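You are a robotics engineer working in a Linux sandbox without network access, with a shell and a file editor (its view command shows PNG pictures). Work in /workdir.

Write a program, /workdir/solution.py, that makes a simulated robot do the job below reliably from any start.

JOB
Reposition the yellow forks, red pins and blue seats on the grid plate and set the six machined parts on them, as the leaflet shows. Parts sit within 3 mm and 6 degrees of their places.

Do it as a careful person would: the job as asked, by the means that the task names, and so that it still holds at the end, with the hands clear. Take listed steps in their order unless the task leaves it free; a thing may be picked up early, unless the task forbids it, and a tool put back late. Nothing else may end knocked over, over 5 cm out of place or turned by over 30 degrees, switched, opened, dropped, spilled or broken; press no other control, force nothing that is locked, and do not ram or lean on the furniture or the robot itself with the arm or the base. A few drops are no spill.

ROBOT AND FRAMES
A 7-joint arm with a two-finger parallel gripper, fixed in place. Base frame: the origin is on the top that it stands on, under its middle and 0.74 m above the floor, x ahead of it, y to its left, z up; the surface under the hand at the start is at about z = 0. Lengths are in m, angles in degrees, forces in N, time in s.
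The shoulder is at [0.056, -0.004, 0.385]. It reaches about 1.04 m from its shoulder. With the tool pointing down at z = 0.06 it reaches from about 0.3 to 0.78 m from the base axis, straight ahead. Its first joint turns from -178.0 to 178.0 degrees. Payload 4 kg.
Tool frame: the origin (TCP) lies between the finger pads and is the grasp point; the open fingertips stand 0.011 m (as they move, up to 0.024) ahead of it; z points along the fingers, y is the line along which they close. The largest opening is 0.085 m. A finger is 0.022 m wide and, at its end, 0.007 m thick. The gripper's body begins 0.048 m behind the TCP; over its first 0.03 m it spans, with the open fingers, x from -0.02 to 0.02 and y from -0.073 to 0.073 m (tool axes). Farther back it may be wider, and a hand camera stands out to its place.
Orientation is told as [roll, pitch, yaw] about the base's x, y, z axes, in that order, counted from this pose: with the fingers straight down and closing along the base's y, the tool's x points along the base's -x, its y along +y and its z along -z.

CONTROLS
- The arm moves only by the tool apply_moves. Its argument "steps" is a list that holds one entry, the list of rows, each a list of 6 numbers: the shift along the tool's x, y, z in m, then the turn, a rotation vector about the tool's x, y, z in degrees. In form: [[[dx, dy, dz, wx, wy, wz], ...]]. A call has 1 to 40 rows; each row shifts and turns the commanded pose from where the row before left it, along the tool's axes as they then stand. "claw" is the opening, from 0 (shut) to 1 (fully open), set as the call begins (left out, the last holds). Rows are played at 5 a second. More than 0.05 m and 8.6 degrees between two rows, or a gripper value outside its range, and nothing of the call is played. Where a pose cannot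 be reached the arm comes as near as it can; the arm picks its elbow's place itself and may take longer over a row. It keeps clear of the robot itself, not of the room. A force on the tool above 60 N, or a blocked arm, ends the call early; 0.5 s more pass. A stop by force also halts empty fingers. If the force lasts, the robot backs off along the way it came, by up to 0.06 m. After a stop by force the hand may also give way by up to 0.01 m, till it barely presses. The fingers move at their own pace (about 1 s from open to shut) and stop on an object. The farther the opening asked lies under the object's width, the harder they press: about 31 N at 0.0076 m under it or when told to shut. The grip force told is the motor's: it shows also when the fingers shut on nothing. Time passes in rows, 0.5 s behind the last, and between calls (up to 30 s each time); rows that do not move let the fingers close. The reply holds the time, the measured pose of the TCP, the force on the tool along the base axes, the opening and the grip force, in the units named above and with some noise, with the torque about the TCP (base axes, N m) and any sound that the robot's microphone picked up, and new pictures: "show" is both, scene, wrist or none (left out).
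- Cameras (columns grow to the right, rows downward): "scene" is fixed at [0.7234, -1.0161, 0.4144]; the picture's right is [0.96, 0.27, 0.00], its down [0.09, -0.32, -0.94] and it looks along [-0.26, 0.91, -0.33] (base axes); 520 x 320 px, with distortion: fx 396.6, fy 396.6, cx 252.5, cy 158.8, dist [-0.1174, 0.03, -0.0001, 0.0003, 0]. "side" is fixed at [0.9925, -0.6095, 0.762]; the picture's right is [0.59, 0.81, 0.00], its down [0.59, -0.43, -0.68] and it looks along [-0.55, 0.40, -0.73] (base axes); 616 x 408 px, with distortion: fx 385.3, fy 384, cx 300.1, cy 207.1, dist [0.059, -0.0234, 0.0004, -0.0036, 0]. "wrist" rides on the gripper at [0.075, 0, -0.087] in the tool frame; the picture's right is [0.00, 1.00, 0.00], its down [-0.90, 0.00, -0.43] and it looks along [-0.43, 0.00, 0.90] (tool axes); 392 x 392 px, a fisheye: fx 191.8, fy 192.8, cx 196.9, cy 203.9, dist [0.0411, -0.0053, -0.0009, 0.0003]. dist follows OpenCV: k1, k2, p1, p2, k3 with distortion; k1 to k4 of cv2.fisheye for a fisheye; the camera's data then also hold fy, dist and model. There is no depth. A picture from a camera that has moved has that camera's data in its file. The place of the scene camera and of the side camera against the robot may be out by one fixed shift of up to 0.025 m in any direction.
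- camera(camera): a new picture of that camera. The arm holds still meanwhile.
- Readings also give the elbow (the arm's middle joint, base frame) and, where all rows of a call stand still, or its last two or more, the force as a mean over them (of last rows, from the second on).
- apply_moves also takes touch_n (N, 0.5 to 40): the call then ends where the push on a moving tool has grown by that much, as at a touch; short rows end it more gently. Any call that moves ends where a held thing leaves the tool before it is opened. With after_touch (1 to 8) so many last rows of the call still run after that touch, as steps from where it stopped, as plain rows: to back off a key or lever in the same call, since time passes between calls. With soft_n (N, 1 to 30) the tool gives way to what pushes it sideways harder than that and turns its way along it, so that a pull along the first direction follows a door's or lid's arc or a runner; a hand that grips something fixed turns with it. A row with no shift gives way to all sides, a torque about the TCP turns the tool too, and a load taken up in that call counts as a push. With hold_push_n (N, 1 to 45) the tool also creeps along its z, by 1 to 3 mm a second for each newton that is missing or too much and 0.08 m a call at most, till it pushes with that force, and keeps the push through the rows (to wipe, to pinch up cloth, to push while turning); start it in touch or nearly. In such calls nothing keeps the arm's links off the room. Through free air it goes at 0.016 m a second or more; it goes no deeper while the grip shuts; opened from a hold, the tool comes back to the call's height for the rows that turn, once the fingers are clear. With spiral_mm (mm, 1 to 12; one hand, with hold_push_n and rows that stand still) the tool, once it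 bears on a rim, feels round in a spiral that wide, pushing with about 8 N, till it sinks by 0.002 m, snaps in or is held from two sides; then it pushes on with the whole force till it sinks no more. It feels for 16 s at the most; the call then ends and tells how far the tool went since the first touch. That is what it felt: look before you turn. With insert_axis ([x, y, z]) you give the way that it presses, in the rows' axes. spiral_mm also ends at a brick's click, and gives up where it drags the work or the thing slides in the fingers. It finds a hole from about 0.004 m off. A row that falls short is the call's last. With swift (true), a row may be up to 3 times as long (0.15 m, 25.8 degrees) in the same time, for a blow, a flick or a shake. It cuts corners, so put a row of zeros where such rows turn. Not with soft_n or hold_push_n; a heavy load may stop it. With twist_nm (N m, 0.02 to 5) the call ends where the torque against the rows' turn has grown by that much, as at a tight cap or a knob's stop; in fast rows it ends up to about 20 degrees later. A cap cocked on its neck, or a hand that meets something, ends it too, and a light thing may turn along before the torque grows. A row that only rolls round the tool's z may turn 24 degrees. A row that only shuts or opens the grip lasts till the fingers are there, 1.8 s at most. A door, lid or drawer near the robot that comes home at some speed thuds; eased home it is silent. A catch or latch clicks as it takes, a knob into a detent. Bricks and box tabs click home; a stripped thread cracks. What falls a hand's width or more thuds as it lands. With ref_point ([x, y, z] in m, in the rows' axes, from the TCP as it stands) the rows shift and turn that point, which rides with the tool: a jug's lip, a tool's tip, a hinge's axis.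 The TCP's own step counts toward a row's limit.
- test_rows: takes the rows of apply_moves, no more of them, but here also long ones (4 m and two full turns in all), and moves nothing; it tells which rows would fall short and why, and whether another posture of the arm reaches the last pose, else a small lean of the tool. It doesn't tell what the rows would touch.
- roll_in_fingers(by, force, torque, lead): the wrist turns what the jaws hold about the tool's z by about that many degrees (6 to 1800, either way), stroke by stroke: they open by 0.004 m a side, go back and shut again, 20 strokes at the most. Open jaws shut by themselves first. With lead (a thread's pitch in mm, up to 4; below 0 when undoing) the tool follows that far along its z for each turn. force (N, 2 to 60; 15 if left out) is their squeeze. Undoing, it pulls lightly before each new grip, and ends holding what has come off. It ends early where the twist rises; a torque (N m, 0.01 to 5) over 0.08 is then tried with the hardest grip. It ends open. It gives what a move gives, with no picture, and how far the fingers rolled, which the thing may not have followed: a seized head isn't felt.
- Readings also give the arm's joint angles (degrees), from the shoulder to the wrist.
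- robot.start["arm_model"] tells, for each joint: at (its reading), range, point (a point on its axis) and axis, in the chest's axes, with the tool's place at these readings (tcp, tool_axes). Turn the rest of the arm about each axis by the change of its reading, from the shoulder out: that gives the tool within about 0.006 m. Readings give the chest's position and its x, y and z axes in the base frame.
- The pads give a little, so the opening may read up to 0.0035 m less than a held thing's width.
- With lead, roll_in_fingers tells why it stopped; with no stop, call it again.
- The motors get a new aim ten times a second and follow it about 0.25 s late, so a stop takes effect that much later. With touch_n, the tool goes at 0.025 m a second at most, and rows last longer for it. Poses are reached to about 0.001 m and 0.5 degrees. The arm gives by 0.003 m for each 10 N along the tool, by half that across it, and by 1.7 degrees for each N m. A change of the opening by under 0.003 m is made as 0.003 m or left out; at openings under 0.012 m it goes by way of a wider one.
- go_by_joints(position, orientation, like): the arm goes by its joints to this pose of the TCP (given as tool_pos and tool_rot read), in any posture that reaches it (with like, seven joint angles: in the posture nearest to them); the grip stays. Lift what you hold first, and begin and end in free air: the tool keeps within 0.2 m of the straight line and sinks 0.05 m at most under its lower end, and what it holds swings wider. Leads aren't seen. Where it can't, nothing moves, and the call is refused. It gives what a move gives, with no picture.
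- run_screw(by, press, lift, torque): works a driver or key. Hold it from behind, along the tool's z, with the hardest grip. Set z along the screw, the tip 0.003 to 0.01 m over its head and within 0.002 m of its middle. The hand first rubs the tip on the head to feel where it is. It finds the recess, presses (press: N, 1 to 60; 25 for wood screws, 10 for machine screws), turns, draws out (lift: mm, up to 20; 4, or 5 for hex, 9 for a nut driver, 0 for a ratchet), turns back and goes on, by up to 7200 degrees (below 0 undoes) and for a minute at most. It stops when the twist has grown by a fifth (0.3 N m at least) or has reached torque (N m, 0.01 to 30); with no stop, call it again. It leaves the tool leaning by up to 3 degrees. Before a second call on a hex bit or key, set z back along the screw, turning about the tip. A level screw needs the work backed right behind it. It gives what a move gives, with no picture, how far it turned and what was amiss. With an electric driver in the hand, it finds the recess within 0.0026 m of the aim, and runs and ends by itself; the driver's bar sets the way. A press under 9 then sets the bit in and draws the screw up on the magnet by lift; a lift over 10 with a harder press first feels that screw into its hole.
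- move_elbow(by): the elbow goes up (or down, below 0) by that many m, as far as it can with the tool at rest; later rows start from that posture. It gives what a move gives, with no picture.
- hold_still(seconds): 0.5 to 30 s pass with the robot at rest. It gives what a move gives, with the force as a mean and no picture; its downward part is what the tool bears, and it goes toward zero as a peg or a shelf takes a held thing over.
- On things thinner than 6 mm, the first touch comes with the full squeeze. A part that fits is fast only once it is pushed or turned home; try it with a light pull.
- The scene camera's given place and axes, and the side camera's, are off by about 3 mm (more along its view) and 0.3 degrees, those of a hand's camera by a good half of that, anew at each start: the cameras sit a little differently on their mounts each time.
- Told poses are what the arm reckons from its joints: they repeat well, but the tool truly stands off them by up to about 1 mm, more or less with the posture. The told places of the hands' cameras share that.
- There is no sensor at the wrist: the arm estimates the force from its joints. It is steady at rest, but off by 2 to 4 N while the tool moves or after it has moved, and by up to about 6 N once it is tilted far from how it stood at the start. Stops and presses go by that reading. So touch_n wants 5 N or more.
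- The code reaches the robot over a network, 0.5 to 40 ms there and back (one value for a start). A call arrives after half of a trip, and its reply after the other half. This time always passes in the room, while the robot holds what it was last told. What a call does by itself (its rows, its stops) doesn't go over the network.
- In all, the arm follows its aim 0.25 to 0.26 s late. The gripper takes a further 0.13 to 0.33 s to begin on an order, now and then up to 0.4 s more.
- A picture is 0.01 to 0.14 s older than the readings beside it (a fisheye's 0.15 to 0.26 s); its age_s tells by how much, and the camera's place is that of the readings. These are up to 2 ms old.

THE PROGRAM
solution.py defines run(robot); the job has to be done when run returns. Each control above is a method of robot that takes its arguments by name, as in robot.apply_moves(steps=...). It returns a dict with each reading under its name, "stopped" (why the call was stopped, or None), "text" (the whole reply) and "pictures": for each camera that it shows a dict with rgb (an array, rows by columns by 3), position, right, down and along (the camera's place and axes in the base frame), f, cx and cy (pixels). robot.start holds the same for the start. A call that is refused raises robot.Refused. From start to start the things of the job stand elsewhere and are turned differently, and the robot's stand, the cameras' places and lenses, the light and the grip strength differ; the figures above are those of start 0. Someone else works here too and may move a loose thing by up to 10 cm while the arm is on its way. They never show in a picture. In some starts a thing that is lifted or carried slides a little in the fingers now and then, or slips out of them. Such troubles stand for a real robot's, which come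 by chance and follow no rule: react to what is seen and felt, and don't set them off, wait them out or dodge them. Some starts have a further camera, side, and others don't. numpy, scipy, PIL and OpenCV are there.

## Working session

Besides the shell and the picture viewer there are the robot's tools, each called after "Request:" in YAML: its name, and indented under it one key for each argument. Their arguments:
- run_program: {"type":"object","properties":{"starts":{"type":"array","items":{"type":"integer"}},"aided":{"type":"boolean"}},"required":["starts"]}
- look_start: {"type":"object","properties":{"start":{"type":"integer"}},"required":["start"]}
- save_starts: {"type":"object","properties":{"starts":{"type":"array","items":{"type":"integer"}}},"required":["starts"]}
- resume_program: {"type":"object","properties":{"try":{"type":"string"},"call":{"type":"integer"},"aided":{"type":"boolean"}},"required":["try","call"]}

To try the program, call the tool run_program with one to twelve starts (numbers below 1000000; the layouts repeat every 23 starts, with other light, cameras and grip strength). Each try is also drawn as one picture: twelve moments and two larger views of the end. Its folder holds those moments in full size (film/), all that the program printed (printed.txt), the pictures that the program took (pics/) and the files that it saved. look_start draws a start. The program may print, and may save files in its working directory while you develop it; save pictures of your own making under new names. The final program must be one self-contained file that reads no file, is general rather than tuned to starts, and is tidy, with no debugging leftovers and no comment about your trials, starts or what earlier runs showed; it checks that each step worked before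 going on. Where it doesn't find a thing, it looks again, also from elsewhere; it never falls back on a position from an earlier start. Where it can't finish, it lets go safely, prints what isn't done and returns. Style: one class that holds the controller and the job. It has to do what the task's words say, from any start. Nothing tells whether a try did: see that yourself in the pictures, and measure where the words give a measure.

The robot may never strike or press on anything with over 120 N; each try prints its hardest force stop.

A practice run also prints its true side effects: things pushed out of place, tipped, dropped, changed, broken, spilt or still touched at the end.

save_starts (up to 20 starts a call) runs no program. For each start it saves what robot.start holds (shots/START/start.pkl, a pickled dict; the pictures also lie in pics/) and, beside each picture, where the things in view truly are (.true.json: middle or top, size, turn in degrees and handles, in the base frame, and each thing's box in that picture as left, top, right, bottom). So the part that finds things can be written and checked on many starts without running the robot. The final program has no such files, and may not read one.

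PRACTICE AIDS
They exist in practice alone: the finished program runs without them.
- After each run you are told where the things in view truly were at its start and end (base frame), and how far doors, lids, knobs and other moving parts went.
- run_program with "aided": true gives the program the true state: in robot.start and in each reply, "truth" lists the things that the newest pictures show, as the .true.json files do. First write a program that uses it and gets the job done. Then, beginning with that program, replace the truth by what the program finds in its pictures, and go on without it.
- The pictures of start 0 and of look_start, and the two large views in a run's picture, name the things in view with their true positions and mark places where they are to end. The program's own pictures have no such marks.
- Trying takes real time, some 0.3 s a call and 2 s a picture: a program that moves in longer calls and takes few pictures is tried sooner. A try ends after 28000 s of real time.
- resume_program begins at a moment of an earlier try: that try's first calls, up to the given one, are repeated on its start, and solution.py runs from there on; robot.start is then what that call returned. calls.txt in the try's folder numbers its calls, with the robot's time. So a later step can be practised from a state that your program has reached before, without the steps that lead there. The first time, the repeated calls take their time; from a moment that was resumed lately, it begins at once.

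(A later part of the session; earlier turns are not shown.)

Request:
run_program:
  starts: [136,146,148,149,150,151,152,153,154,155,156,157]
  aided: true

```text
start 136: the program ran to its end; ended at 1166 s after 586 calls; force stops 0; side effects: none; picture: runs/034_start136/film.png
truly, at the start (base frame, m): yellow fork middle [0.399, 0.363, 0.011], turned 174.0 degrees; yellow fork middle [0.35, 0.191, 0.045], turned 180.0 degrees; red locating pin middle [0.732, 0.072, 0.024], turned -100.0 degrees; red locating pin middle [0.261, 0.25, 0.024], turned -155.0 degrees; red locating pin middle [0.633, 0.332, 0.024], turned -128.0 degrees; red locating pin middle [0.695, -0.019, 0.012], turned 10.0 degrees; blue seat middle [0.76, 0.168, 0.019], turned -84.0 degrees; blue seat middle [0.953, 0.261, 0.018], turned 89.0 degrees; blue seat middle [0.55, 0.327, 0.019], turned 0.0 degrees; brass shaft middle [0.903, 0.012, 0.012], turned 54.0 degrees; pillow block middle [0.859, 0.313, 0.022], turned 111.0 degrees; black tie bar middle [0.772, -0.033, 0.008], turned 11.0 degrees; brass bush middle [0.266, 0.126, 0.02], turned -106.0 degrees; steel bush middle [0.547, 0.015, 0.02], turned 59.0 degrees; nylon bush middle [0.322, 0.398, 0.02], turned 69.0 degrees
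truly, at the end (base frame, m): yellow fork middle [0.676, 0.105, 0.045], turned 90.0 degrees; yellow fork middle [0.564, 0.105, 0.045], turned -90.0 degrees; red locating pin middle [0.5, 0.195, 0.031], turned -96.0 degrees; red locating pin middle [0.62, 0.255, 0.031], turned -2.0 degrees; red locating pin middle [0.56, 0.254, 0.031], turned -39.0 degrees; red locating pin middle [0.68, 0.255, 0.031], turned -99.0 degrees; blue seat middle [0.38, 0.135, 0.025], turned 99.0 degrees; blue seat middle [0.44, 0.075, 0.025], turned 0.0 degrees; blue seat middle [0.32, 0.074, 0.025], turned -124.0 degrees; brass shaft middle [0.621, 0.104, 0.066], turned -180.0 degrees; pillow block middle [0.649, 0.255, 0.058], turned -180.0 degrees; black tie bar middle [0.53, 0.225, 0.044], turned 43.0 degrees; brass bush middle [0.44, 0.074, 0.052], turned -36.0 degrees; steel bush middle [0.381, 0.136, 0.052], turned 165.0 degrees; nylon bush middle [0.32, 0.075, 0.052], turned 74.0 degrees; leaflet middle [0.467, -0.148, 0.133], turned 175.0 degrees
Trying again: the fork slipped.
Trying again: the fork slipped.
Trying again: the fork slipped.
Trying again: the pin slipped.
Trying again: the pin slipped.
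Trying again: the seat slipped.
Trying again: the pillow block slipped.
Trying again: the tie bar slipped.
Trying again: the shaft slipped.
Trying again: the shaft slipped.
Trying again: the shaft slipped.
Trying again: the brass bush slipped.
Trying again: the nylon bush slipped.
All is in place.

start 146: the program ran to its end; ended at 826 s after 439 calls; force stops 0; side effects: none; picture: runs/034_start146/film.png
truly, at the start (base frame, m): yellow fork middle [0.7, -0.251, 0.045], turned 0.0 degrees; yellow fork middle [0.578, -0.34, 0.018], turned 103.0 degrees; red locating pin middle [0.372, -0.373, 0.024], turned 150.0 degrees; red locating pin middle [0.495, -0.022, 0.024], turned 122.0 degrees; red locating pin middle [0.68, -0.324, 0.024], turned -90.0 degrees; red locating pin middle [0.473, -0.361, 0.024], turned 49.0 degrees; blue seat middle [0.331, -0.004, 0.019], turned 5.0 degrees; blue seat middle [0.669, -0.002, 0.019], turned 1.0 degrees; blue seat middle [0.61, -0.135, 0.025], turned 0.0 degrees; brass shaft middle [0.106, -0.233, 0.012], turned -18.0 degrees; pillow block middle [0.2, -0.078, 0.022], turned 117.0 degrees; black tie bar middle [0.311, -0.445, 0.008], turned -106.0 degrees; brass bush middle [0.803, -0.222, 0.02], turned 128.0 degrees; steel bush middle [0.862, -0.382, 0.02], turned -142.0 degrees; nylon bush middle [0.873, -0.22, 0.02], turned -24.0 degrees
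truly, at the end (base frame, m): yellow fork middle [0.374, -0.105, 0.045], turned -90.0 degrees; yellow fork middle [0.486, -0.105, 0.045], turned 90.0 degrees; red locating pin middle [0.43, -0.255, 0.031], turned -76.0 degrees; red locating pin middle [0.49, -0.255, 0.031], turned 31.0 degrees; red locating pin middle [0.37, -0.255, 0.031], turned -91.0 degrees; red locating pin middle [0.55, -0.195, 0.031], turned 67.0 degrees; blue seat middle [0.73, -0.074, 0.025], turned -124.0 degrees; blue seat middle [0.67, -0.135, 0.025], turned -34.0 degrees; blue seat middle [0.61, -0.075, 0.025], turned 161.0 degrees; brass shaft middle [0.43, -0.105, 0.066], turned 0.0 degrees; pillow block middle [0.401, -0.255, 0.058], turned 180.0 degrees; black tie bar middle [0.52, -0.225, 0.044], turned 46.0 degrees; brass bush middle [0.61, -0.074, 0.052], turned -139.0 degrees; steel bush middle [0.67, -0.135, 0.052], turned -103.0 degrees; nylon bush middle [0.731, -0.074, 0.052], turned -8.0 degrees
Trying again: the pin slipped.
Trying again: the pin slipped.
Trying again: the seat slipped.
Trying again: the seat slipped.
Trying again: the seat slipped.
Trying again: the pillow block slipped.
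Trying again: the steel bush slipped.
All is in place.

start 148: the program ran to its end; ended at 393 s after 185 calls; force stops 0; side effects: none; picture: runs/034_start148/film.png
truly, at the start (base frame, m): yellow fork middle [0.35, 0.201, 0.045], turned 180.0 degrees; yellow fork middle [0.337, 0.277, 0.041], turned 132.0 degrees; red locating pin middle [0.666, -0.024, 0.024], turned 107.0 degrees; red locating pin middle [0.533, 0.3, 0.024], turned -13.0 degrees; red locating pin middle [0.738, 0.185, 0.024], turned 126.0 degrees; red locating pin middle [0.542, 0.391, 0.024], turned -166.0 degrees; blue seat middle [0.497, -0.049, 0.019], turned 3.0 degrees; blue seat middle [0.426, 0.265, 0.018], turned 67.0 degrees; blue seat middle [0.408, -0.029, 0.018], turned -33.0 degrees; brass shaft middle [0.876, 0.13, 0.012], turned -86.0 degrees; pillow block middle [0.783, 0.067, 0.022], turned 67.0 degrees; black tie bar middle [0.777, 0.306, 0.008], turned 144.0 degrees; brass bush middle [0.149, 0.268, 0.02], turned -122.0 degrees; steel bush middle [0.182, 0.159, 0.02], turned 177.0 degrees; nylon bush middle [0.282, -0.033, 0.02], turned 120.0 degrees
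truly, at the end (base frame, m): yellow fork middle [0.564, 0.055, 0.045], turned -90.0 degrees; yellow fork middle [0.676, 0.055, 0.045], turned 90.0 degrees; red locating pin middle [0.62, 0.205, 0.031], turned 19.0 degrees; red locating pin middle [0.56, 0.205, 0.031], turned -12.0 degrees; red locating pin middle [0.68, 0.205, 0.031], turned 110.0 degrees; red locating pin middle [0.5, 0.145, 0.031], turned -166.0 degrees; blue seat middle [0.461, 0.323, 0.019], turned 19.0 degrees; blue seat middle [0.426, 0.265, 0.018], turned 67.0 degrees; blue seat middle [0.408, -0.029, 0.018], turned -33.0 degrees; brass shaft middle [0.876, 0.13, 0.012], turned -86.0 degrees; pillow block middle [0.783, 0.067, 0.022], turned 67.0 degrees; black tie bar middle [0.777, 0.306, 0.008], turned 144.0 degrees; brass bush middle [0.149, 0.268, 0.02], turned -122.0 degrees; steel bush middle [0.182, 0.159, 0.02], turned 177.0 degrees; nylon bush middle [0.282, -0.033, 0.02], turned 120.0 degrees
Trying again: the fork slipped.
Stopping: can't multiply sequence by non-int of type 'numpy.bool'.
Not done: seat at E4, seat at F3, seat at G4, pillow block at A1-B1, tie bar at C1-D2, shaft at A3-C4, brass bush at E4, steel bush at F3, nylon bush at G4.

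start 149: the program ran to its end; ended at 946 s after 472 calls; force stops 0; side effects: none; picture: runs/034_start149/film.png
truly, at the start (base frame, m): yellow fork middle [0.35, 0.251, 0.045], turned 180.0 degrees; yellow fork middle [0.35, 0.191, 0.045], turned 180.0 degrees; red locating pin middle [0.506, -0.001, 0.012], turned 178.0 degrees; red locating pin middle [0.543, 0.373, 0.024], turned -163.0 degrees; red locating pin middle [0.637, -0.007, 0.012], turned -180.0 degrees; red locating pin middle [0.269, 0.022, 0.024], turned 16.0 degrees; blue seat middle [0.453, -0.004, 0.019], turned 3.0 degrees; blue seat middle [0.735, -0.012, 0.018], turned -41.0 degrees; blue seat middle [0.301, 0.315, 0.018], turned -145.0 degrees; brass shaft middle [0.721, 0.317, 0.012], turned -175.0 degrees; pillow block middle [0.86, 0.103, 0.022], turned -15.0 degrees; black tie bar middle [0.772, 0.412, 0.008], turned -10.0 degrees; brass bush middle [0.382, 0.365, 0.02], turned 53.0 degrees; steel bush middle [0.253, 0.12, 0.02], turned 161.0 degrees; nylon bush middle [0.221, 0.329, 0.02], turned 145.0 degrees; leaflet middle [0.432, -0.123, 0.133], turned 178.0 degrees
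truly, at the end (base frame, m): yellow fork middle [0.564, 0.105, 0.045], turned -90.0 degrees; yellow fork middle [0.676, 0.104, 0.045], turned 90.0 degrees; red locating pin middle [0.5, 0.195, 0.031], turned -126.0 degrees; red locating pin middle [0.56, 0.255, 0.031], turned -73.0 degrees; red locating pin middle [0.62, 0.255, 0.031], turned -40.0 degrees; red locating pin middle [0.681, 0.255, 0.031], turned 165.0 degrees; blue seat middle [0.38, 0.135, 0.025], turned -97.0 degrees; blue seat middle [0.32, 0.075, 0.025], turned 78.0 degrees; blue seat middle [0.44, 0.074, 0.025], turned -174.0 degrees; brass shaft middle [0.62, 0.104, 0.066], turned 180.0 degrees; pillow block middle [0.651, 0.256, 0.058], turned 0.0 degrees; black tie bar middle [0.53, 0.224, 0.044], turned 45.0 degrees; brass bush middle [0.44, 0.075, 0.052], turned -174.0 degrees; steel bush middle [0.38, 0.135, 0.052], turned -95.0 degrees; nylon bush middle [0.32, 0.076, 0.052], turned 49.0 degrees; leaflet middle [0.432, -0.123, 0.133], turned 178.0 degrees
Trying again: the fork slipped.
Trying again: the pin slipped.
Trying again: the pin slipped.
Trying again: the pin slipped.
Trying again: the seat slipped.
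Trying again: the seat slipped.
Trying again: the nylon bush slipped.
All is in place.

start 150: the program ran to its end; ended at 1395 s after 705 calls; force stops 0; side effects: none; picture: runs/034_start150/film.png
truly, at the start (base frame, m): yellow fork middle [0.19, 0.399, 0.018], turned 74.0 degrees; yellow fork middle [0.25, 0.241, 0.045], turned 180.0 degrees; red locating pin middle [0.332, 0.057, 0.024], turned 77.0 degrees; red locating pin middle [0.449, 0.046, 0.012], turned 5.0 degrees; red locating pin middle [0.472, 0.403, 0.012], turned 6.0 degrees; red locating pin middle [0.168, 0.317, 0.024], turned -26.0 degrees; blue seat middle [0.383, 0.367, 0.018], turned 126.0 degrees; blue seat middle [0.778, 0.379, 0.018], turned 88.0 degrees; blue seat middle [0.266, 0.047, 0.019], turned 3.0 degrees; brass shaft middle [0.66, 0.411, 0.012], turned 38.0 degrees; pillow block middle [0.522, 0.472, 0.022], turned -111.0 degrees; black tie bar middle [0.692, 0.163, 0.008], turned 141.0 degrees; brass bush middle [0.258, 0.509, 0.02], turned 74.0 degrees; steel bush middle [0.314, 0.373, 0.02], turned 140.0 degrees; nylon bush middle [0.124, 0.423, 0.02], turned -112.0 degrees; leaflet middle [0.366, -0.076, 0.133], turned 178.0 degrees
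truly, at the end (base frame, m): yellow fork middle [0.464, 0.155, 0.045], turned -90.0 degrees; yellow fork middle [0.576, 0.155, 0.045], turned 90.0 degrees; red locating pin middle [0.46, 0.305, 0.031], turned 154.0 degrees; red locating pin middle [0.52, 0.305, 0.031], turned 34.0 degrees; red locating pin middle [0.58, 0.305, 0.031], turned -77.0 degrees; red locating pin middle [0.4, 0.245, 0.031], turned 93.0 degrees; blue seat middle [0.22, 0.125, 0.025], turned 177.0 degrees; blue seat middle [0.34, 0.125, 0.025], turned 10.0 degrees; blue seat middle [0.28, 0.185, 0.025], turned -108.0 degrees; brass shaft middle [0.52, 0.155, 0.066], turned 0.0 degrees; pillow block middle [0.55, 0.304, 0.058], turned 0.0 degrees; black tie bar middle [0.43, 0.276, 0.044], turned 45.0 degrees; brass bush middle [0.341, 0.125, 0.052], turned 105.0 degrees; steel bush middle [0.28, 0.185, 0.052], turned -176.0 degrees; nylon bush middle [0.221, 0.125, 0.052], turned -137.0 degrees; leaflet middle [0.366, -0.076, 0.133], turned 178.0 degrees
Trying again: the fork slipped.
Trying again: the fork slipped.
Trying again: the fork slipped.
Trying again: the fork slipped.
Trying again: the fork slipped.
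Trying again: the fork slipped.
Trying again: the pin slipped.
Trying again: the seat slipped.
Trying again: the seat slipped.
Trying again: the seat slipped.
Trying again: the seat slipped.
Trying again: the seat slipped.
Trying again: the pillow block slipped.
All is in place.

start 151: the program ran to its end; ended at 1090 s after 534 calls; force stops 0; side effects: none; picture: runs/034_start151/film.png
truly, at the start (base frame, m): yellow fork middle [0.458, 0.32, 0.041], turned 138.0 degrees; yellow fork middle [0.315, 0.317, 0.041], turned 148.0 degrees; red locating pin middle [0.693, 0.221, 0.024], turned 169.0 degrees; red locating pin middle [0.651, 0.012, 0.024], turned 11.0 degrees; red locating pin middle [0.145, 0.4, 0.024], turned 164.0 degrees; red locating pin middle [0.688, 0.274, 0.024], turned -161.0 degrees; blue seat middle [0.705, 0.099, 0.018], turned -20.0 degrees; blue seat middle [0.57, 0.195, 0.025], turned -180.0 degrees; blue seat middle [0.278, -0.001, 0.019], turned -180.0 degrees; brass shaft middle [0.78, 0.108, 0.012], turned 112.0 degrees; pillow block middle [0.766, 0.252, 0.022], turned -108.0 degrees; black tie bar middle [0.672, 0.403, 0.008], turned -111.0 degrees; brass bush middle [0.097, 0.319, 0.02], turned 86.0 degrees; steel bush middle [0.332, 0.398, 0.02], turned 86.0 degrees; nylon bush middle [0.393, -0.004, 0.02], turned -55.0 degrees
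truly, at the end (base frame, m): yellow fork middle [0.514, 0.105, 0.045], turned -90.0 degrees; yellow fork middle [0.626, 0.105, 0.045], turned 89.0 degrees; red locating pin middle [0.45, 0.195, 0.031], turned -160.0 degrees; red locating pin middle [0.63, 0.255, 0.031], turned -98.0 degrees; red locating pin middle [0.571, 0.256, 0.031], turned 147.0 degrees; red locating pin middle [0.51, 0.255, 0.031], turned 145.0 degrees; blue seat middle [0.331, 0.135, 0.025], turned -124.0 degrees; blue seat middle [0.39, 0.075, 0.025], turned -92.0 degrees; blue seat middle [0.27, 0.075, 0.025], turned -69.0 degrees; brass shaft middle [0.571, 0.105, 0.066], turned 0.0 degrees; pillow block middle [0.601, 0.255, 0.058], turned 0.0 degrees; black tie bar middle [0.481, 0.226, 0.044], turned 45.0 degrees; brass bush middle [0.39, 0.076, 0.052], turned 43.0 degrees; steel bush middle [0.397, 0.333, 0.02], turned 88.0 degrees; nylon bush middle [0.393, -0.004, 0.02], turned -55.0 degrees
Trying again: the pin slipped.
Trying again: the pin slipped.
Trying again: the pin slipped.
Trying again: the seat slipped.
Trying again: the seat slipped.
Trying again: the seat slipped.
Trying again: the seat slipped.
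Trying again: the seat slipped.
Trying again: the seat slipped.
Stopping: can't multiply sequence by non-int of type 'numpy.bool'.
Not done: steel bush at F3, nylon bush at G4.

start 152: the program ran to its end; ended at 824 s after 435 calls; force stops 0; side effects: none; picture: runs/034_start152/film.png
truly, at the start (base frame, m): yellow fork middle [0.3, 0.301, 0.045], turned 180.0 degrees; yellow fork middle [0.3, 0.241, 0.045], turned 180.0 degrees; red locating pin middle [0.644, 0.045, 0.024], turned 18.0 degrees; red locating pin middle [0.45, 0.185, 0.031], turned 180.0 degrees; red locating pin middle [0.465, 0.39, 0.024], turned -93.0 degrees; red locating pin middle [0.091, 0.347, 0.024], turned 95.0 degrees; blue seat middle [0.584, 0.374, 0.019], turned 4.0 degrees; blue seat middle [0.728, 0.122, 0.018], turned -93.0 degrees; blue seat middle [0.406, 0.396, 0.018], turned -11.0 degrees; brass shaft middle [0.712, 0.286, 0.012], turned 100.0 degrees; pillow block middle [0.905, 0.307, 0.022], turned 157.0 degrees; black tie bar middle [0.886, 0.101, 0.008], turned -161.0 degrees; brass bush middle [0.208, 0.286, 0.02], turned 47.0 degrees; steel bush middle [0.143, 0.208, 0.02], turned 141.0 degrees; nylon bush middle [0.321, 0.428, 0.02], turned -99.0 degrees
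truly, at the end (base frame, m): yellow fork middle [0.626, 0.155, 0.045], turned 90.0 degrees; yellow fork middle [0.514, 0.155, 0.045], turned -90.0 degrees; red locating pin middle [0.45, 0.245, 0.031], turned 33.0 degrees; red locating pin middle [0.57, 0.305, 0.031], turned -163.0 degrees; red locating pin middle [0.51, 0.305, 0.031], turned -112.0 degrees; red locating pin middle [0.63, 0.305, 0.031], turned 92.0 degrees; blue seat middle [0.39, 0.125, 0.025], turned 160.0 degrees; blue seat middle [0.33, 0.185, 0.025], turned -111.0 degrees; blue seat middle [0.27, 0.125, 0.025], turned -59.0 degrees; brass shaft middle [0.57, 0.155, 0.066], turned -180.0 degrees; pillow block middle [0.601, 0.305, 0.058], turned 179.0 degrees; black tie bar middle [0.48, 0.276, 0.044], turned -135.0 degrees; brass bush middle [0.39, 0.126, 0.052], turned 138.0 degrees; steel bush middle [0.33, 0.186, 0.052], turned 171.0 degrees; nylon bush middle [0.271, 0.125, 0.052], turned -126.0 degrees; leaflet middle [0.358, -0.098, 0.133], turned 176.0 degrees
Trying again: the fork slipped.
Trying again: the pin slipped.
Trying again: the pin slipped.
Trying again: no clear way for the arm.
Trying again: the tie bar slipped.
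Trying again: the shaft slipped.
Trying again: the nylon bush slipped.
All is in place.

start 153: the program ran to its end; ended at 820 s after 428 calls; force stops 0; side effects: none; picture: runs/034_start153/film.png
truly, at the start (base frame, m): yellow fork middle [0.2, 0.251, 0.045], turned -180.0 degrees; yellow fork middle [0.291, 0.411, 0.018], turned 34.0 degrees; red locating pin middle [0.177, 0.309, 0.024], turned 56.0 degrees; red locating pin middle [0.593, 0.267, 0.024], turned -45.0 degrees; red locating pin middle [0.23, 0.135, 0.031], turned -9.0 degrees; red locating pin middle [0.449, 0.306, 0.024], turned -3.0 degrees; blue seat middle [0.641, 0.169, 0.018], turned -1.0 degrees; blue seat middle [0.415, 0.004, 0.019], turned 177.0 degrees; blue seat middle [0.492, 0.017, 0.018], turned -109.0 degrees; brass shaft middle [0.736, 0.259, 0.012], turned -14.0 degrees; pillow block middle [0.649, -0.038, 0.022], turned -70.0 degrees; black tie bar middle [0.655, 0.104, 0.008], turned -169.0 degrees; brass bush middle [0.11, 0.398, 0.02], turned 145.0 degrees; steel bush middle [-0.063, 0.338, 0.02], turned -90.0 degrees; nylon bush middle [-0.005, 0.267, 0.02], turned 90.0 degrees
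truly, at the end (base frame, m): yellow fork middle [0.414, 0.105, 0.045], turned -90.0 degrees; yellow fork middle [0.526, 0.105, 0.045], turned 90.0 degrees; red locating pin middle [0.471, 0.254, 0.031], turned 101.0 degrees; red locating pin middle [0.35, 0.195, 0.031], turned -165.0 degrees; red locating pin middle [0.53, 0.255, 0.031], turned 54.0 degrees; red locating pin middle [0.41, 0.255, 0.031], turned -75.0 degrees; blue seat middle [0.17, 0.075, 0.025], turned 92.0 degrees; blue seat middle [0.291, 0.075, 0.025], turned 168.0 degrees; blue seat middle [0.23, 0.135, 0.025], turned -165.0 degrees; brass shaft middle [0.471, 0.106, 0.066], turned -180.0 degrees; pillow block middle [0.501, 0.254, 0.058], turned 1.0 degrees; black tie bar middle [0.381, 0.226, 0.044], turned 45.0 degrees; brass bush middle [0.291, 0.075, 0.052], turned 158.0 degrees; steel bush middle [0.23, 0.136, 0.052], turned -61.0 degrees; nylon bush middle [0.171, 0.075, 0.052], turned 21.0 degrees; leaflet middle [0.345, -0.127, 0.133], turned -179.0 degrees
Trying again: the fork slipped.
Trying again: the pin slipped.
Trying again: the tie bar slipped.
Trying again: the tie bar slipped.
All is in place.

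start 154: the program ran to its end; ended at 684 s after 320 calls; force stops 0; side effects: none; picture: runs/034_start154/film.png
truly, at the start (base frame, m): yellow fork middle [0.35, 0.201, 0.045], turned 180.0 degrees; yellow fork middle [0.35, 0.141, 0.045], turned 180.0 degrees; red locating pin middle [0.36, -0.023, 0.024], turned 123.0 degrees; red locating pin middle [0.5, 0.085, 0.031], turned 180.0 degrees; red locating pin middle [0.337, 0.265, 0.024], turned -61.0 degrees; red locating pin middle [0.299, -0.073, 0.012], turned -173.0 degrees; blue seat middle [0.741, 0.071, 0.018], turned 22.0 degrees; blue seat middle [0.588, 0.279, 0.019], turned 180.0 degrees; blue seat middle [0.499, 0.296, 0.018], turned 15.0 degrees; brass shaft middle [0.823, 0.051, 0.012], turned 95.0 degrees; pillow block middle [0.722, 0.357, 0.022], turned 29.0 degrees; black tie bar middle [0.779, 0.172, 0.008], turned -42.0 degrees; brass bush middle [0.421, 0.364, 0.02], turned 42.0 degrees; steel bush middle [0.231, 0.19, 0.02], turned -102.0 degrees; nylon bush middle [0.42, 0.275, 0.02], turned -66.0 degrees; leaflet middle [0.547, -0.177, 0.133], turned -177.0 degrees
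truly, at the end (base frame, m): yellow fork middle [0.564, 0.055, 0.045], turned -90.0 degrees; yellow fork middle [0.676, 0.055, 0.045], turned 90.0 degrees; red locating pin middle [0.62, 0.204, 0.031], turned 49.0 degrees; red locating pin middle [0.5, 0.145, 0.031], turned 17.0 degrees; red locating pin middle [0.56, 0.205, 0.031], turned 18.0 degrees; red locating pin middle [0.68, 0.205, 0.031], turned 65.0 degrees; blue seat middle [0.32, 0.025, 0.025], turned -36.0 degrees; blue seat middle [0.441, 0.024, 0.025], turned -11.0 degrees; blue seat middle [0.38, 0.085, 0.025], turned 139.0 degrees; brass shaft middle [0.823, 0.051, 0.012], turned 95.0 degrees; pillow block middle [0.627, 0.335, 0.022], turned 30.0 degrees; black tie bar middle [0.779, 0.172, 0.008], turned -42.0 degrees; brass bush middle [0.421, 0.364, 0.02], turned 42.0 degrees; steel bush middle [0.231, 0.19, 0.02], turned -102.0 degrees; nylon bush middle [0.42, 0.275, 0.02], turned -66.0 degrees
Trying again: the pin slipped.
Trying again: the pin slipped.
Trying again: the seat slipped.
Trying again: the seat slipped.
Trying again: the seat slipped.
Stopping: can't multiply sequence by non-int of type 'numpy.bool'.
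Not done: pillow block at A1-B1, tie bar at C1-D2, shaft at A3-C4, brass bush at E4, steel bush at F3, nylon bush at G4.

start 155: the program ran to its end; ended at 880 s after 454 calls; force stops 0; side effects: none; picture: runs/034_start155/film.png
truly, at the start (base frame, m): yellow fork middle [0.661, 0.143, 0.029], turned 0.0 degrees; yellow fork middle [0.578, 0.116, 0.018], turned -77.0 degrees; red locating pin middle [0.537, 0.472, 0.012], turned 0.0 degrees; red locating pin middle [0.446, 0.07, 0.024], turned -55.0 degrees; red locating pin middle [0.429, 0.137, 0.024], turned 126.0 degrees; red locating pin middle [0.243, 0.292, 0.012], turned 100.0 degrees; blue seat middle [0.335, 0.445, 0.019], turned 174.0 degrees; blue seat middle [0.221, 0.472, 0.018], turned -50.0 degrees; blue seat middle [0.672, 0.436, 0.018], turned -160.0 degrees; brass shaft middle [0.068, 0.281, 0.012], turned -48.0 degrees; pillow block middle [0.323, 0.007, 0.022], turned -6.0 degrees; black tie bar middle [0.196, 0.275, 0.008], turned -113.0 degrees; brass bush middle [0.786, 0.195, 0.02], turned 29.0 degrees; steel bush middle [0.83, 0.31, 0.02], turned -6.0 degrees; nylon bush middle [0.793, 0.027, 0.02], turned -114.0 degrees
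truly, at the end (base frame, m): yellow fork middle [0.436, 0.345, 0.045], turned 90.0 degrees; yellow fork middle [0.324, 0.345, 0.045], turned -90.0 degrees; red locating pin middle [0.5, 0.256, 0.031], turned -166.0 degrees; red locating pin middle [0.38, 0.195, 0.031], turned -55.0 degrees; red locating pin middle [0.44, 0.196, 0.031], turned 68.0 degrees; red locating pin middle [0.319, 0.196, 0.031], turned 169.0 degrees; blue seat middle [0.68, 0.376, 0.025], turned 146.0 degrees; blue seat middle [0.62, 0.316, 0.025], turned -47.0 degrees; blue seat middle [0.56, 0.375, 0.025], turned -43.0 degrees; brass shaft middle [0.381, 0.344, 0.066], turned 0.0 degrees; pillow block middle [0.35, 0.196, 0.058], turned 180.0 degrees; black tie bar middle [0.471, 0.226, 0.044], turned -135.0 degrees; brass bush middle [0.561, 0.375, 0.052], turned 174.0 degrees; steel bush middle [0.621, 0.316, 0.052], turned -50.0 degrees; nylon bush middle [0.681, 0.376, 0.052], turned -172.0 degrees; leaflet middle [0.59, 0.589, 0.133], turned -5.0 degrees
Trying again: the pin slipped.
Trying again: the pin slipped.
Trying again: the seat slipped.
Trying again: the seat slipped.
Trying again: the pillow block slipped.
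Trying again: the steel bush slipped.
All is in place.

start 156: the program ran to its end; ended at 1110 s after 545 calls; force stops 0; side effects: none; picture: runs/034_start156/film.png
truly, at the start (base frame, m): yellow fork middle [0.577, -0.43, 0.018], turned -40.0 degrees; yellow fork middle [0.365, -0.19, 0.027], turned -28.0 degrees; red locating pin middle [0.384, 0.013, 0.024], turned 166.0 degrees; red locating pin middle [0.69, -0.055, 0.012], turned 136.0 degrees; red locating pin middle [0.567, 0.031, 0.024], turned 174.0 degrees; red locating pin middle [0.493, -0.285, 0.024], turned 170.0 degrees; blue seat middle [0.321, 0.151, 0.018], turned 76.0 degrees; blue seat middle [0.484, 0.135, 0.019], turned -146.0 degrees; blue seat middle [0.259, -0.152, 0.018], turned 134.0 degrees; brass shaft middle [0.346, 0.068, 0.012], turned 43.0 degrees; pillow block middle [0.185, -0.071, 0.022], turned -89.0 degrees; black tie bar middle [0.259, 0.011, 0.008], turned -31.0 degrees; brass bush middle [0.646, -0.543, 0.02], turned -87.0 degrees; steel bush middle [0.84, -0.341, 0.02], turned -55.0 degrees; nylon bush middle [0.398, -0.348, 0.02], turned 115.0 degrees; leaflet middle [0.718, 0.087, 0.133], turned -44.0 degrees
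truly, at the end (base frame, m): yellow fork middle [0.473, 0.015, 0.045], turned -135.0 degrees; yellow fork middle [0.552, -0.065, 0.045], turned 45.0 degrees; red locating pin middle [0.45, -0.173, 0.031], turned 147.0 degrees; red locating pin middle [0.364, -0.088, 0.031], turned -19.0 degrees; red locating pin middle [0.534, -0.173, 0.031], turned 143.0 degrees; red locating pin middle [0.407, -0.131, 0.031], turned 110.0 degrees; blue seat middle [0.661, -0.131, 0.025], turned 14.0 degrees; blue seat middle [0.746, -0.216, 0.025], turned 145.0 degrees; blue seat middle [0.661, -0.216, 0.025], turned -56.0 degrees; brass shaft middle [0.512, -0.025, 0.066], turned 135.0 degrees; pillow block middle [0.385, -0.11, 0.058], turned -45.0 degrees; black tie bar middle [0.492, -0.173, 0.044], turned 0.0 degrees; brass bush middle [0.661, -0.13, 0.052], turned -90.0 degrees; steel bush middle [0.661, -0.215, 0.052], turned -35.0 degrees; nylon bush middle [0.746, -0.216, 0.052], turned 34.0 degrees; leaflet middle [0.718, 0.088, 0.133], turned -44.0 degrees
Trying again: the fork slipped.
Trying again: the pin slipped.
Trying again: the pin slipped.
Trying again: the seat slipped.
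Trying again: the seat slipped.
Trying again: the shaft slipped.
Trying again: the steel bush slipped.
Trying again: the steel bush slipped.
Trying again: the nylon bush slipped.
All is in place.

start 157: the program ran to its end; ended at 743 s after 337 calls; force stops 0; side effects: fx seat2 is still touched; picture: runs/034_start157/film.png
truly, at the start (base frame, m): yellow fork middle [0.606, 0.032, 0.018], turned -143.0 degrees; yellow fork middle [0.7, 0.209, 0.045], turned 0.0 degrees; red locating pin middle [0.294, 0.058, 0.024], turned 33.0 degrees; red locating pin middle [0.313, 0.14, 0.024], turned -72.0 degrees; red locating pin middle [0.625, -0.06, 0.012], turned 168.0 degrees; red locating pin middle [0.884, 0.214, 0.024], turned 17.0 degrees; blue seat middle [0.42, 0.083, 0.018], turned 60.0 degrees; blue seat middle [0.37, 0.401, 0.019], turned 178.0 degrees; blue seat middle [0.291, 0.255, 0.019], turned 91.0 degrees; brass shaft middle [0.093, 0.331, 0.012], turned 91.0 degrees; pillow block middle [0.406, 0.013, 0.022], turned 16.0 degrees; black tie bar middle [0.218, 0.294, 0.008], turned 120.0 degrees; brass bush middle [0.784, 0.202, 0.02], turned 135.0 degrees; steel bush middle [0.744, -0.039, 0.02], turned 135.0 degrees; nylon bush middle [0.753, 0.096, 0.02], turned -167.0 degrees
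truly, at the end (base frame, m): yellow fork middle [0.374, 0.296, 0.045], turned -90.0 degrees; yellow fork middle [0.486, 0.295, 0.045], turned 90.0 degrees; red locating pin middle [0.37, 0.145, 0.031], turned 3.0 degrees; red locating pin middle [0.43, 0.145, 0.031], turned -79.0 degrees; red locating pin middle [0.55, 0.205, 0.031], turned -21.0 degrees; red locating pin middle [0.49, 0.145, 0.031], turned 174.0 degrees; blue seat middle [0.61, 0.325, 0.025], turned 34.0 degrees; blue seat middle [0.73, 0.326, 0.025], turned 97.0 degrees; blue seat middle [0.118, 0.043, 0.019], turned -160.0 degrees; brass shaft middle [0.093, 0.331, 0.012], turned 91.0 degrees; pillow block middle [0.406, 0.013, 0.022], turned 16.0 degrees; black tie bar middle [0.218, 0.294, 0.008], turned 120.0 degrees; brass bush middle [0.784, 0.202, 0.02], turned 135.0 degrees; steel bush middle [0.744, -0.039, 0.02], turned 135.0 degrees; nylon bush middle [0.753, 0.096, 0.02], turned -167.0 degrees
Trying again: the fork slipped.
Trying again: the pin slipped.
Trying again: the pin slipped.
Trying again: the pin slipped.
Trying again: the pin slipped.
Trying again: the seat slipped.
Trying again: the seat slipped.
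Trying again: no grip was found for the seat.
Trying again: no grip was found for the seat.
Trying again: no grip was found for the seat.
Trying again: no grip was found for the seat.
Trying again: no grip was found for the seat.
Trying again: no grip was found for the seat.
Trying again: no grip was found for the seat.
Trying again: no grip was found for the seat.
Trying again: no grip was found for the seat.
Trying again: no grip was found for the seat.
Trying again: no grip was found for the seat.
Trying again: no grip was found for the seat.
Trying again: no grip was found for the seat.
Trying again: no grip was found for the seat.
Trying again: no grip was found for the seat.
Trying again: no grip was found for the seat.
Trying again: no grip was found for the seat.
Trying again: no grip was found for the seat.
Trying again: no grip was found for the seat.
Trying again: no grip was found for the seat.
Trying again: no grip was found for the seat.
Trying again: no grip was found for the seat.
Trying again: no grip was found for the seat.
Stopping: the seat would not go on.
Not done: seat at F3, pillow block at A1-B1, tie bar at C1-D2, shaft at A3-C4, brass bush at E4, steel bush at F3, nylon bush at G4.
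```

```bash
cd /workdir && grep -n "\] \* " src/*.py | head -30; grep -n "times_lost" src/*.py
```

```text
src/a_head.py:80:    return np.degrees(np.arccos(np.clip((np.sum(A[..., :3, :3] * B[..., :3, :3], (-1, -2)) - 1) / 2, -1, 1)))
src/b_shapes.py:64:        colours += [part.colour] * free.sum()
src/b_shapes.py:68:        colours += ["bore"] * len(ring)
src/b_shapes.py:81:                  sharp=np.sum(edges[:, 2] * edges[:, 3], 1) < 0.7,
src/c_cam.py:26:    return x[..., :2] * gain[..., None] * view.f + view.c
src/d_plate.py:49:            windows.append((inside.sum(), lattice[0] + lattice[1] * way * complex(a + 3, b + 1.5), lattice[1] * way))
src/d_plate.py:56:    patch = RED_CORNER + level_grid(*[np.linspace(-4 * MM, 4 * MM, 5)] * 2, 0).reshape(-1, 3)
src/d_plate.py:83:            pixels.append(project(view, carry(plate, HOLES[k] + np.r_[np.add([x, y], fine) - slack, 0] * step)))
src/d_plate.py:91:    doubt = np.r_[[20, 20, 0.3, 20], [1.5] * 3, [3] * 3, np.tile([0.5] * 3 + [0.7] * 3, len(seen))] * MM
src/e_fit.py:39:    steps = np.r_[np.arange(1.5, 20, 1.5), np.arange(20, 100, 3)] * MM
src/e_fit.py:46:    return depth_in(shape, local[:, None] + way[:, None] * steps[:, None]).max(1) > (0 if beyond else 0.8 * MM)
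src/e_fit.py:83:    for other, place in [(shape, T)] * (not mirrors) + list(others):
src/e_fit.py:95:    normals = unit(along[:, ::-1] * [1, -1])
src/e_fit.py:98:    line = pixels[:, None] + normals[:, None] * offsets[:, None]
src/e_fit.py:99:    aside = unit(along)[:, None] * 0.7
src/f_find.py:42:        bench = np.max([sample(v.maps["bench"] * v.usable, project(v, grid)) for v in views], 0)
src/f_find.py:54:    return np.max([sample(v.maps["bench"] * v.usable, project(v, strip)) for v in views], 0, initial=0).mean() > 0.2
src/f_find.py:60:    lean = np.minimum(local[..., 1] * LEAFLET_SLOPE + 6 * MM, LEAFLET_HEIGHT)
src/f_find.py:112:        copies.append(Record(**{**vars(view), "evidence": {colour: view.evidence[colour] * free}}))
src/f_find.py:171:    shifts = level_grid(*[np.arange(-slack, slack + 1)] * 2, 0).reshape(-1, 3)
src/f_find.py:177:        for level in [0, PLATE_TOP] + [PLATE_TOP - SHANK] * sunk + [PLATE_TOP + PERCH] * perched:
src/f_find.py:185:                found.append((score[i, j], shifted(way.T[j], spot + places[i] * cell + level * Z)))
src/f_find.py:314:            found += [fit] * (fit.quality > (0.42 if propped else 0.3))
src/g_arm.py:127:    cost = np.where(under[:, 0], np.inf, under[:, 1] * 1.5 + under[:, 2] * 0.5)
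src/g_arm.py:161:        way = Z + slant * unit(T[:3, 3] * [1, 1, 0])
src/g_arm.py:162:        tight = crowding(room, carry(shifted(T, fine[:, None] * way), points))
src/g_arm.py:164:        tops = shifted(T, lifts[:, None] * way)
src/h_plan.py:36:        offsets = offsets[..., [0, 2, 1]] * MM - tip * Z
src/h_plan.py:101:    styles = [(0, ROOM_TO_OPEN, 0)] + [(0, LEAST_ROOM, 2.5)] * (hand is not None)
src/h_plan.py:119:    tips = up[3] + up[2] * tip_reach(width) - 11 * MM * abs(up[0]) - width / 2 * abs(up[1])
src/k_ctl.py:284:        phantoms = [t for t in self.lost if self.times_lost(t) > 3]
src/k_ctl.py:312:        seen = [(thing, self.clear_views(thing, views)) for thing in self.things if self.times_lost(thing) < 2]
src/k_ctl.py:322:    def times_lost(self, thing):
src/l_job.py:107:            self.bans += [move.pick] * (self.times_lost(thing) > 1)
src/l_job.py:265:        if thing.lead < 0.3 and self.times_lost(thing) < 2:
```

```bash
cd /workdir; wc -l src/*.py
```

```text
    90 src/a_head.py
   136 src/b_shapes.py
    61 src/c_cam.py
   123 src/d_plate.py
   180 src/e_fit.py
   340 src/f_find.py
   189 src/g_arm.py
   284 src/h_plan.py
   399 src/k_ctl.py
   373 src/l_job.py
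     4 src/z_run.py
  2179 total
```

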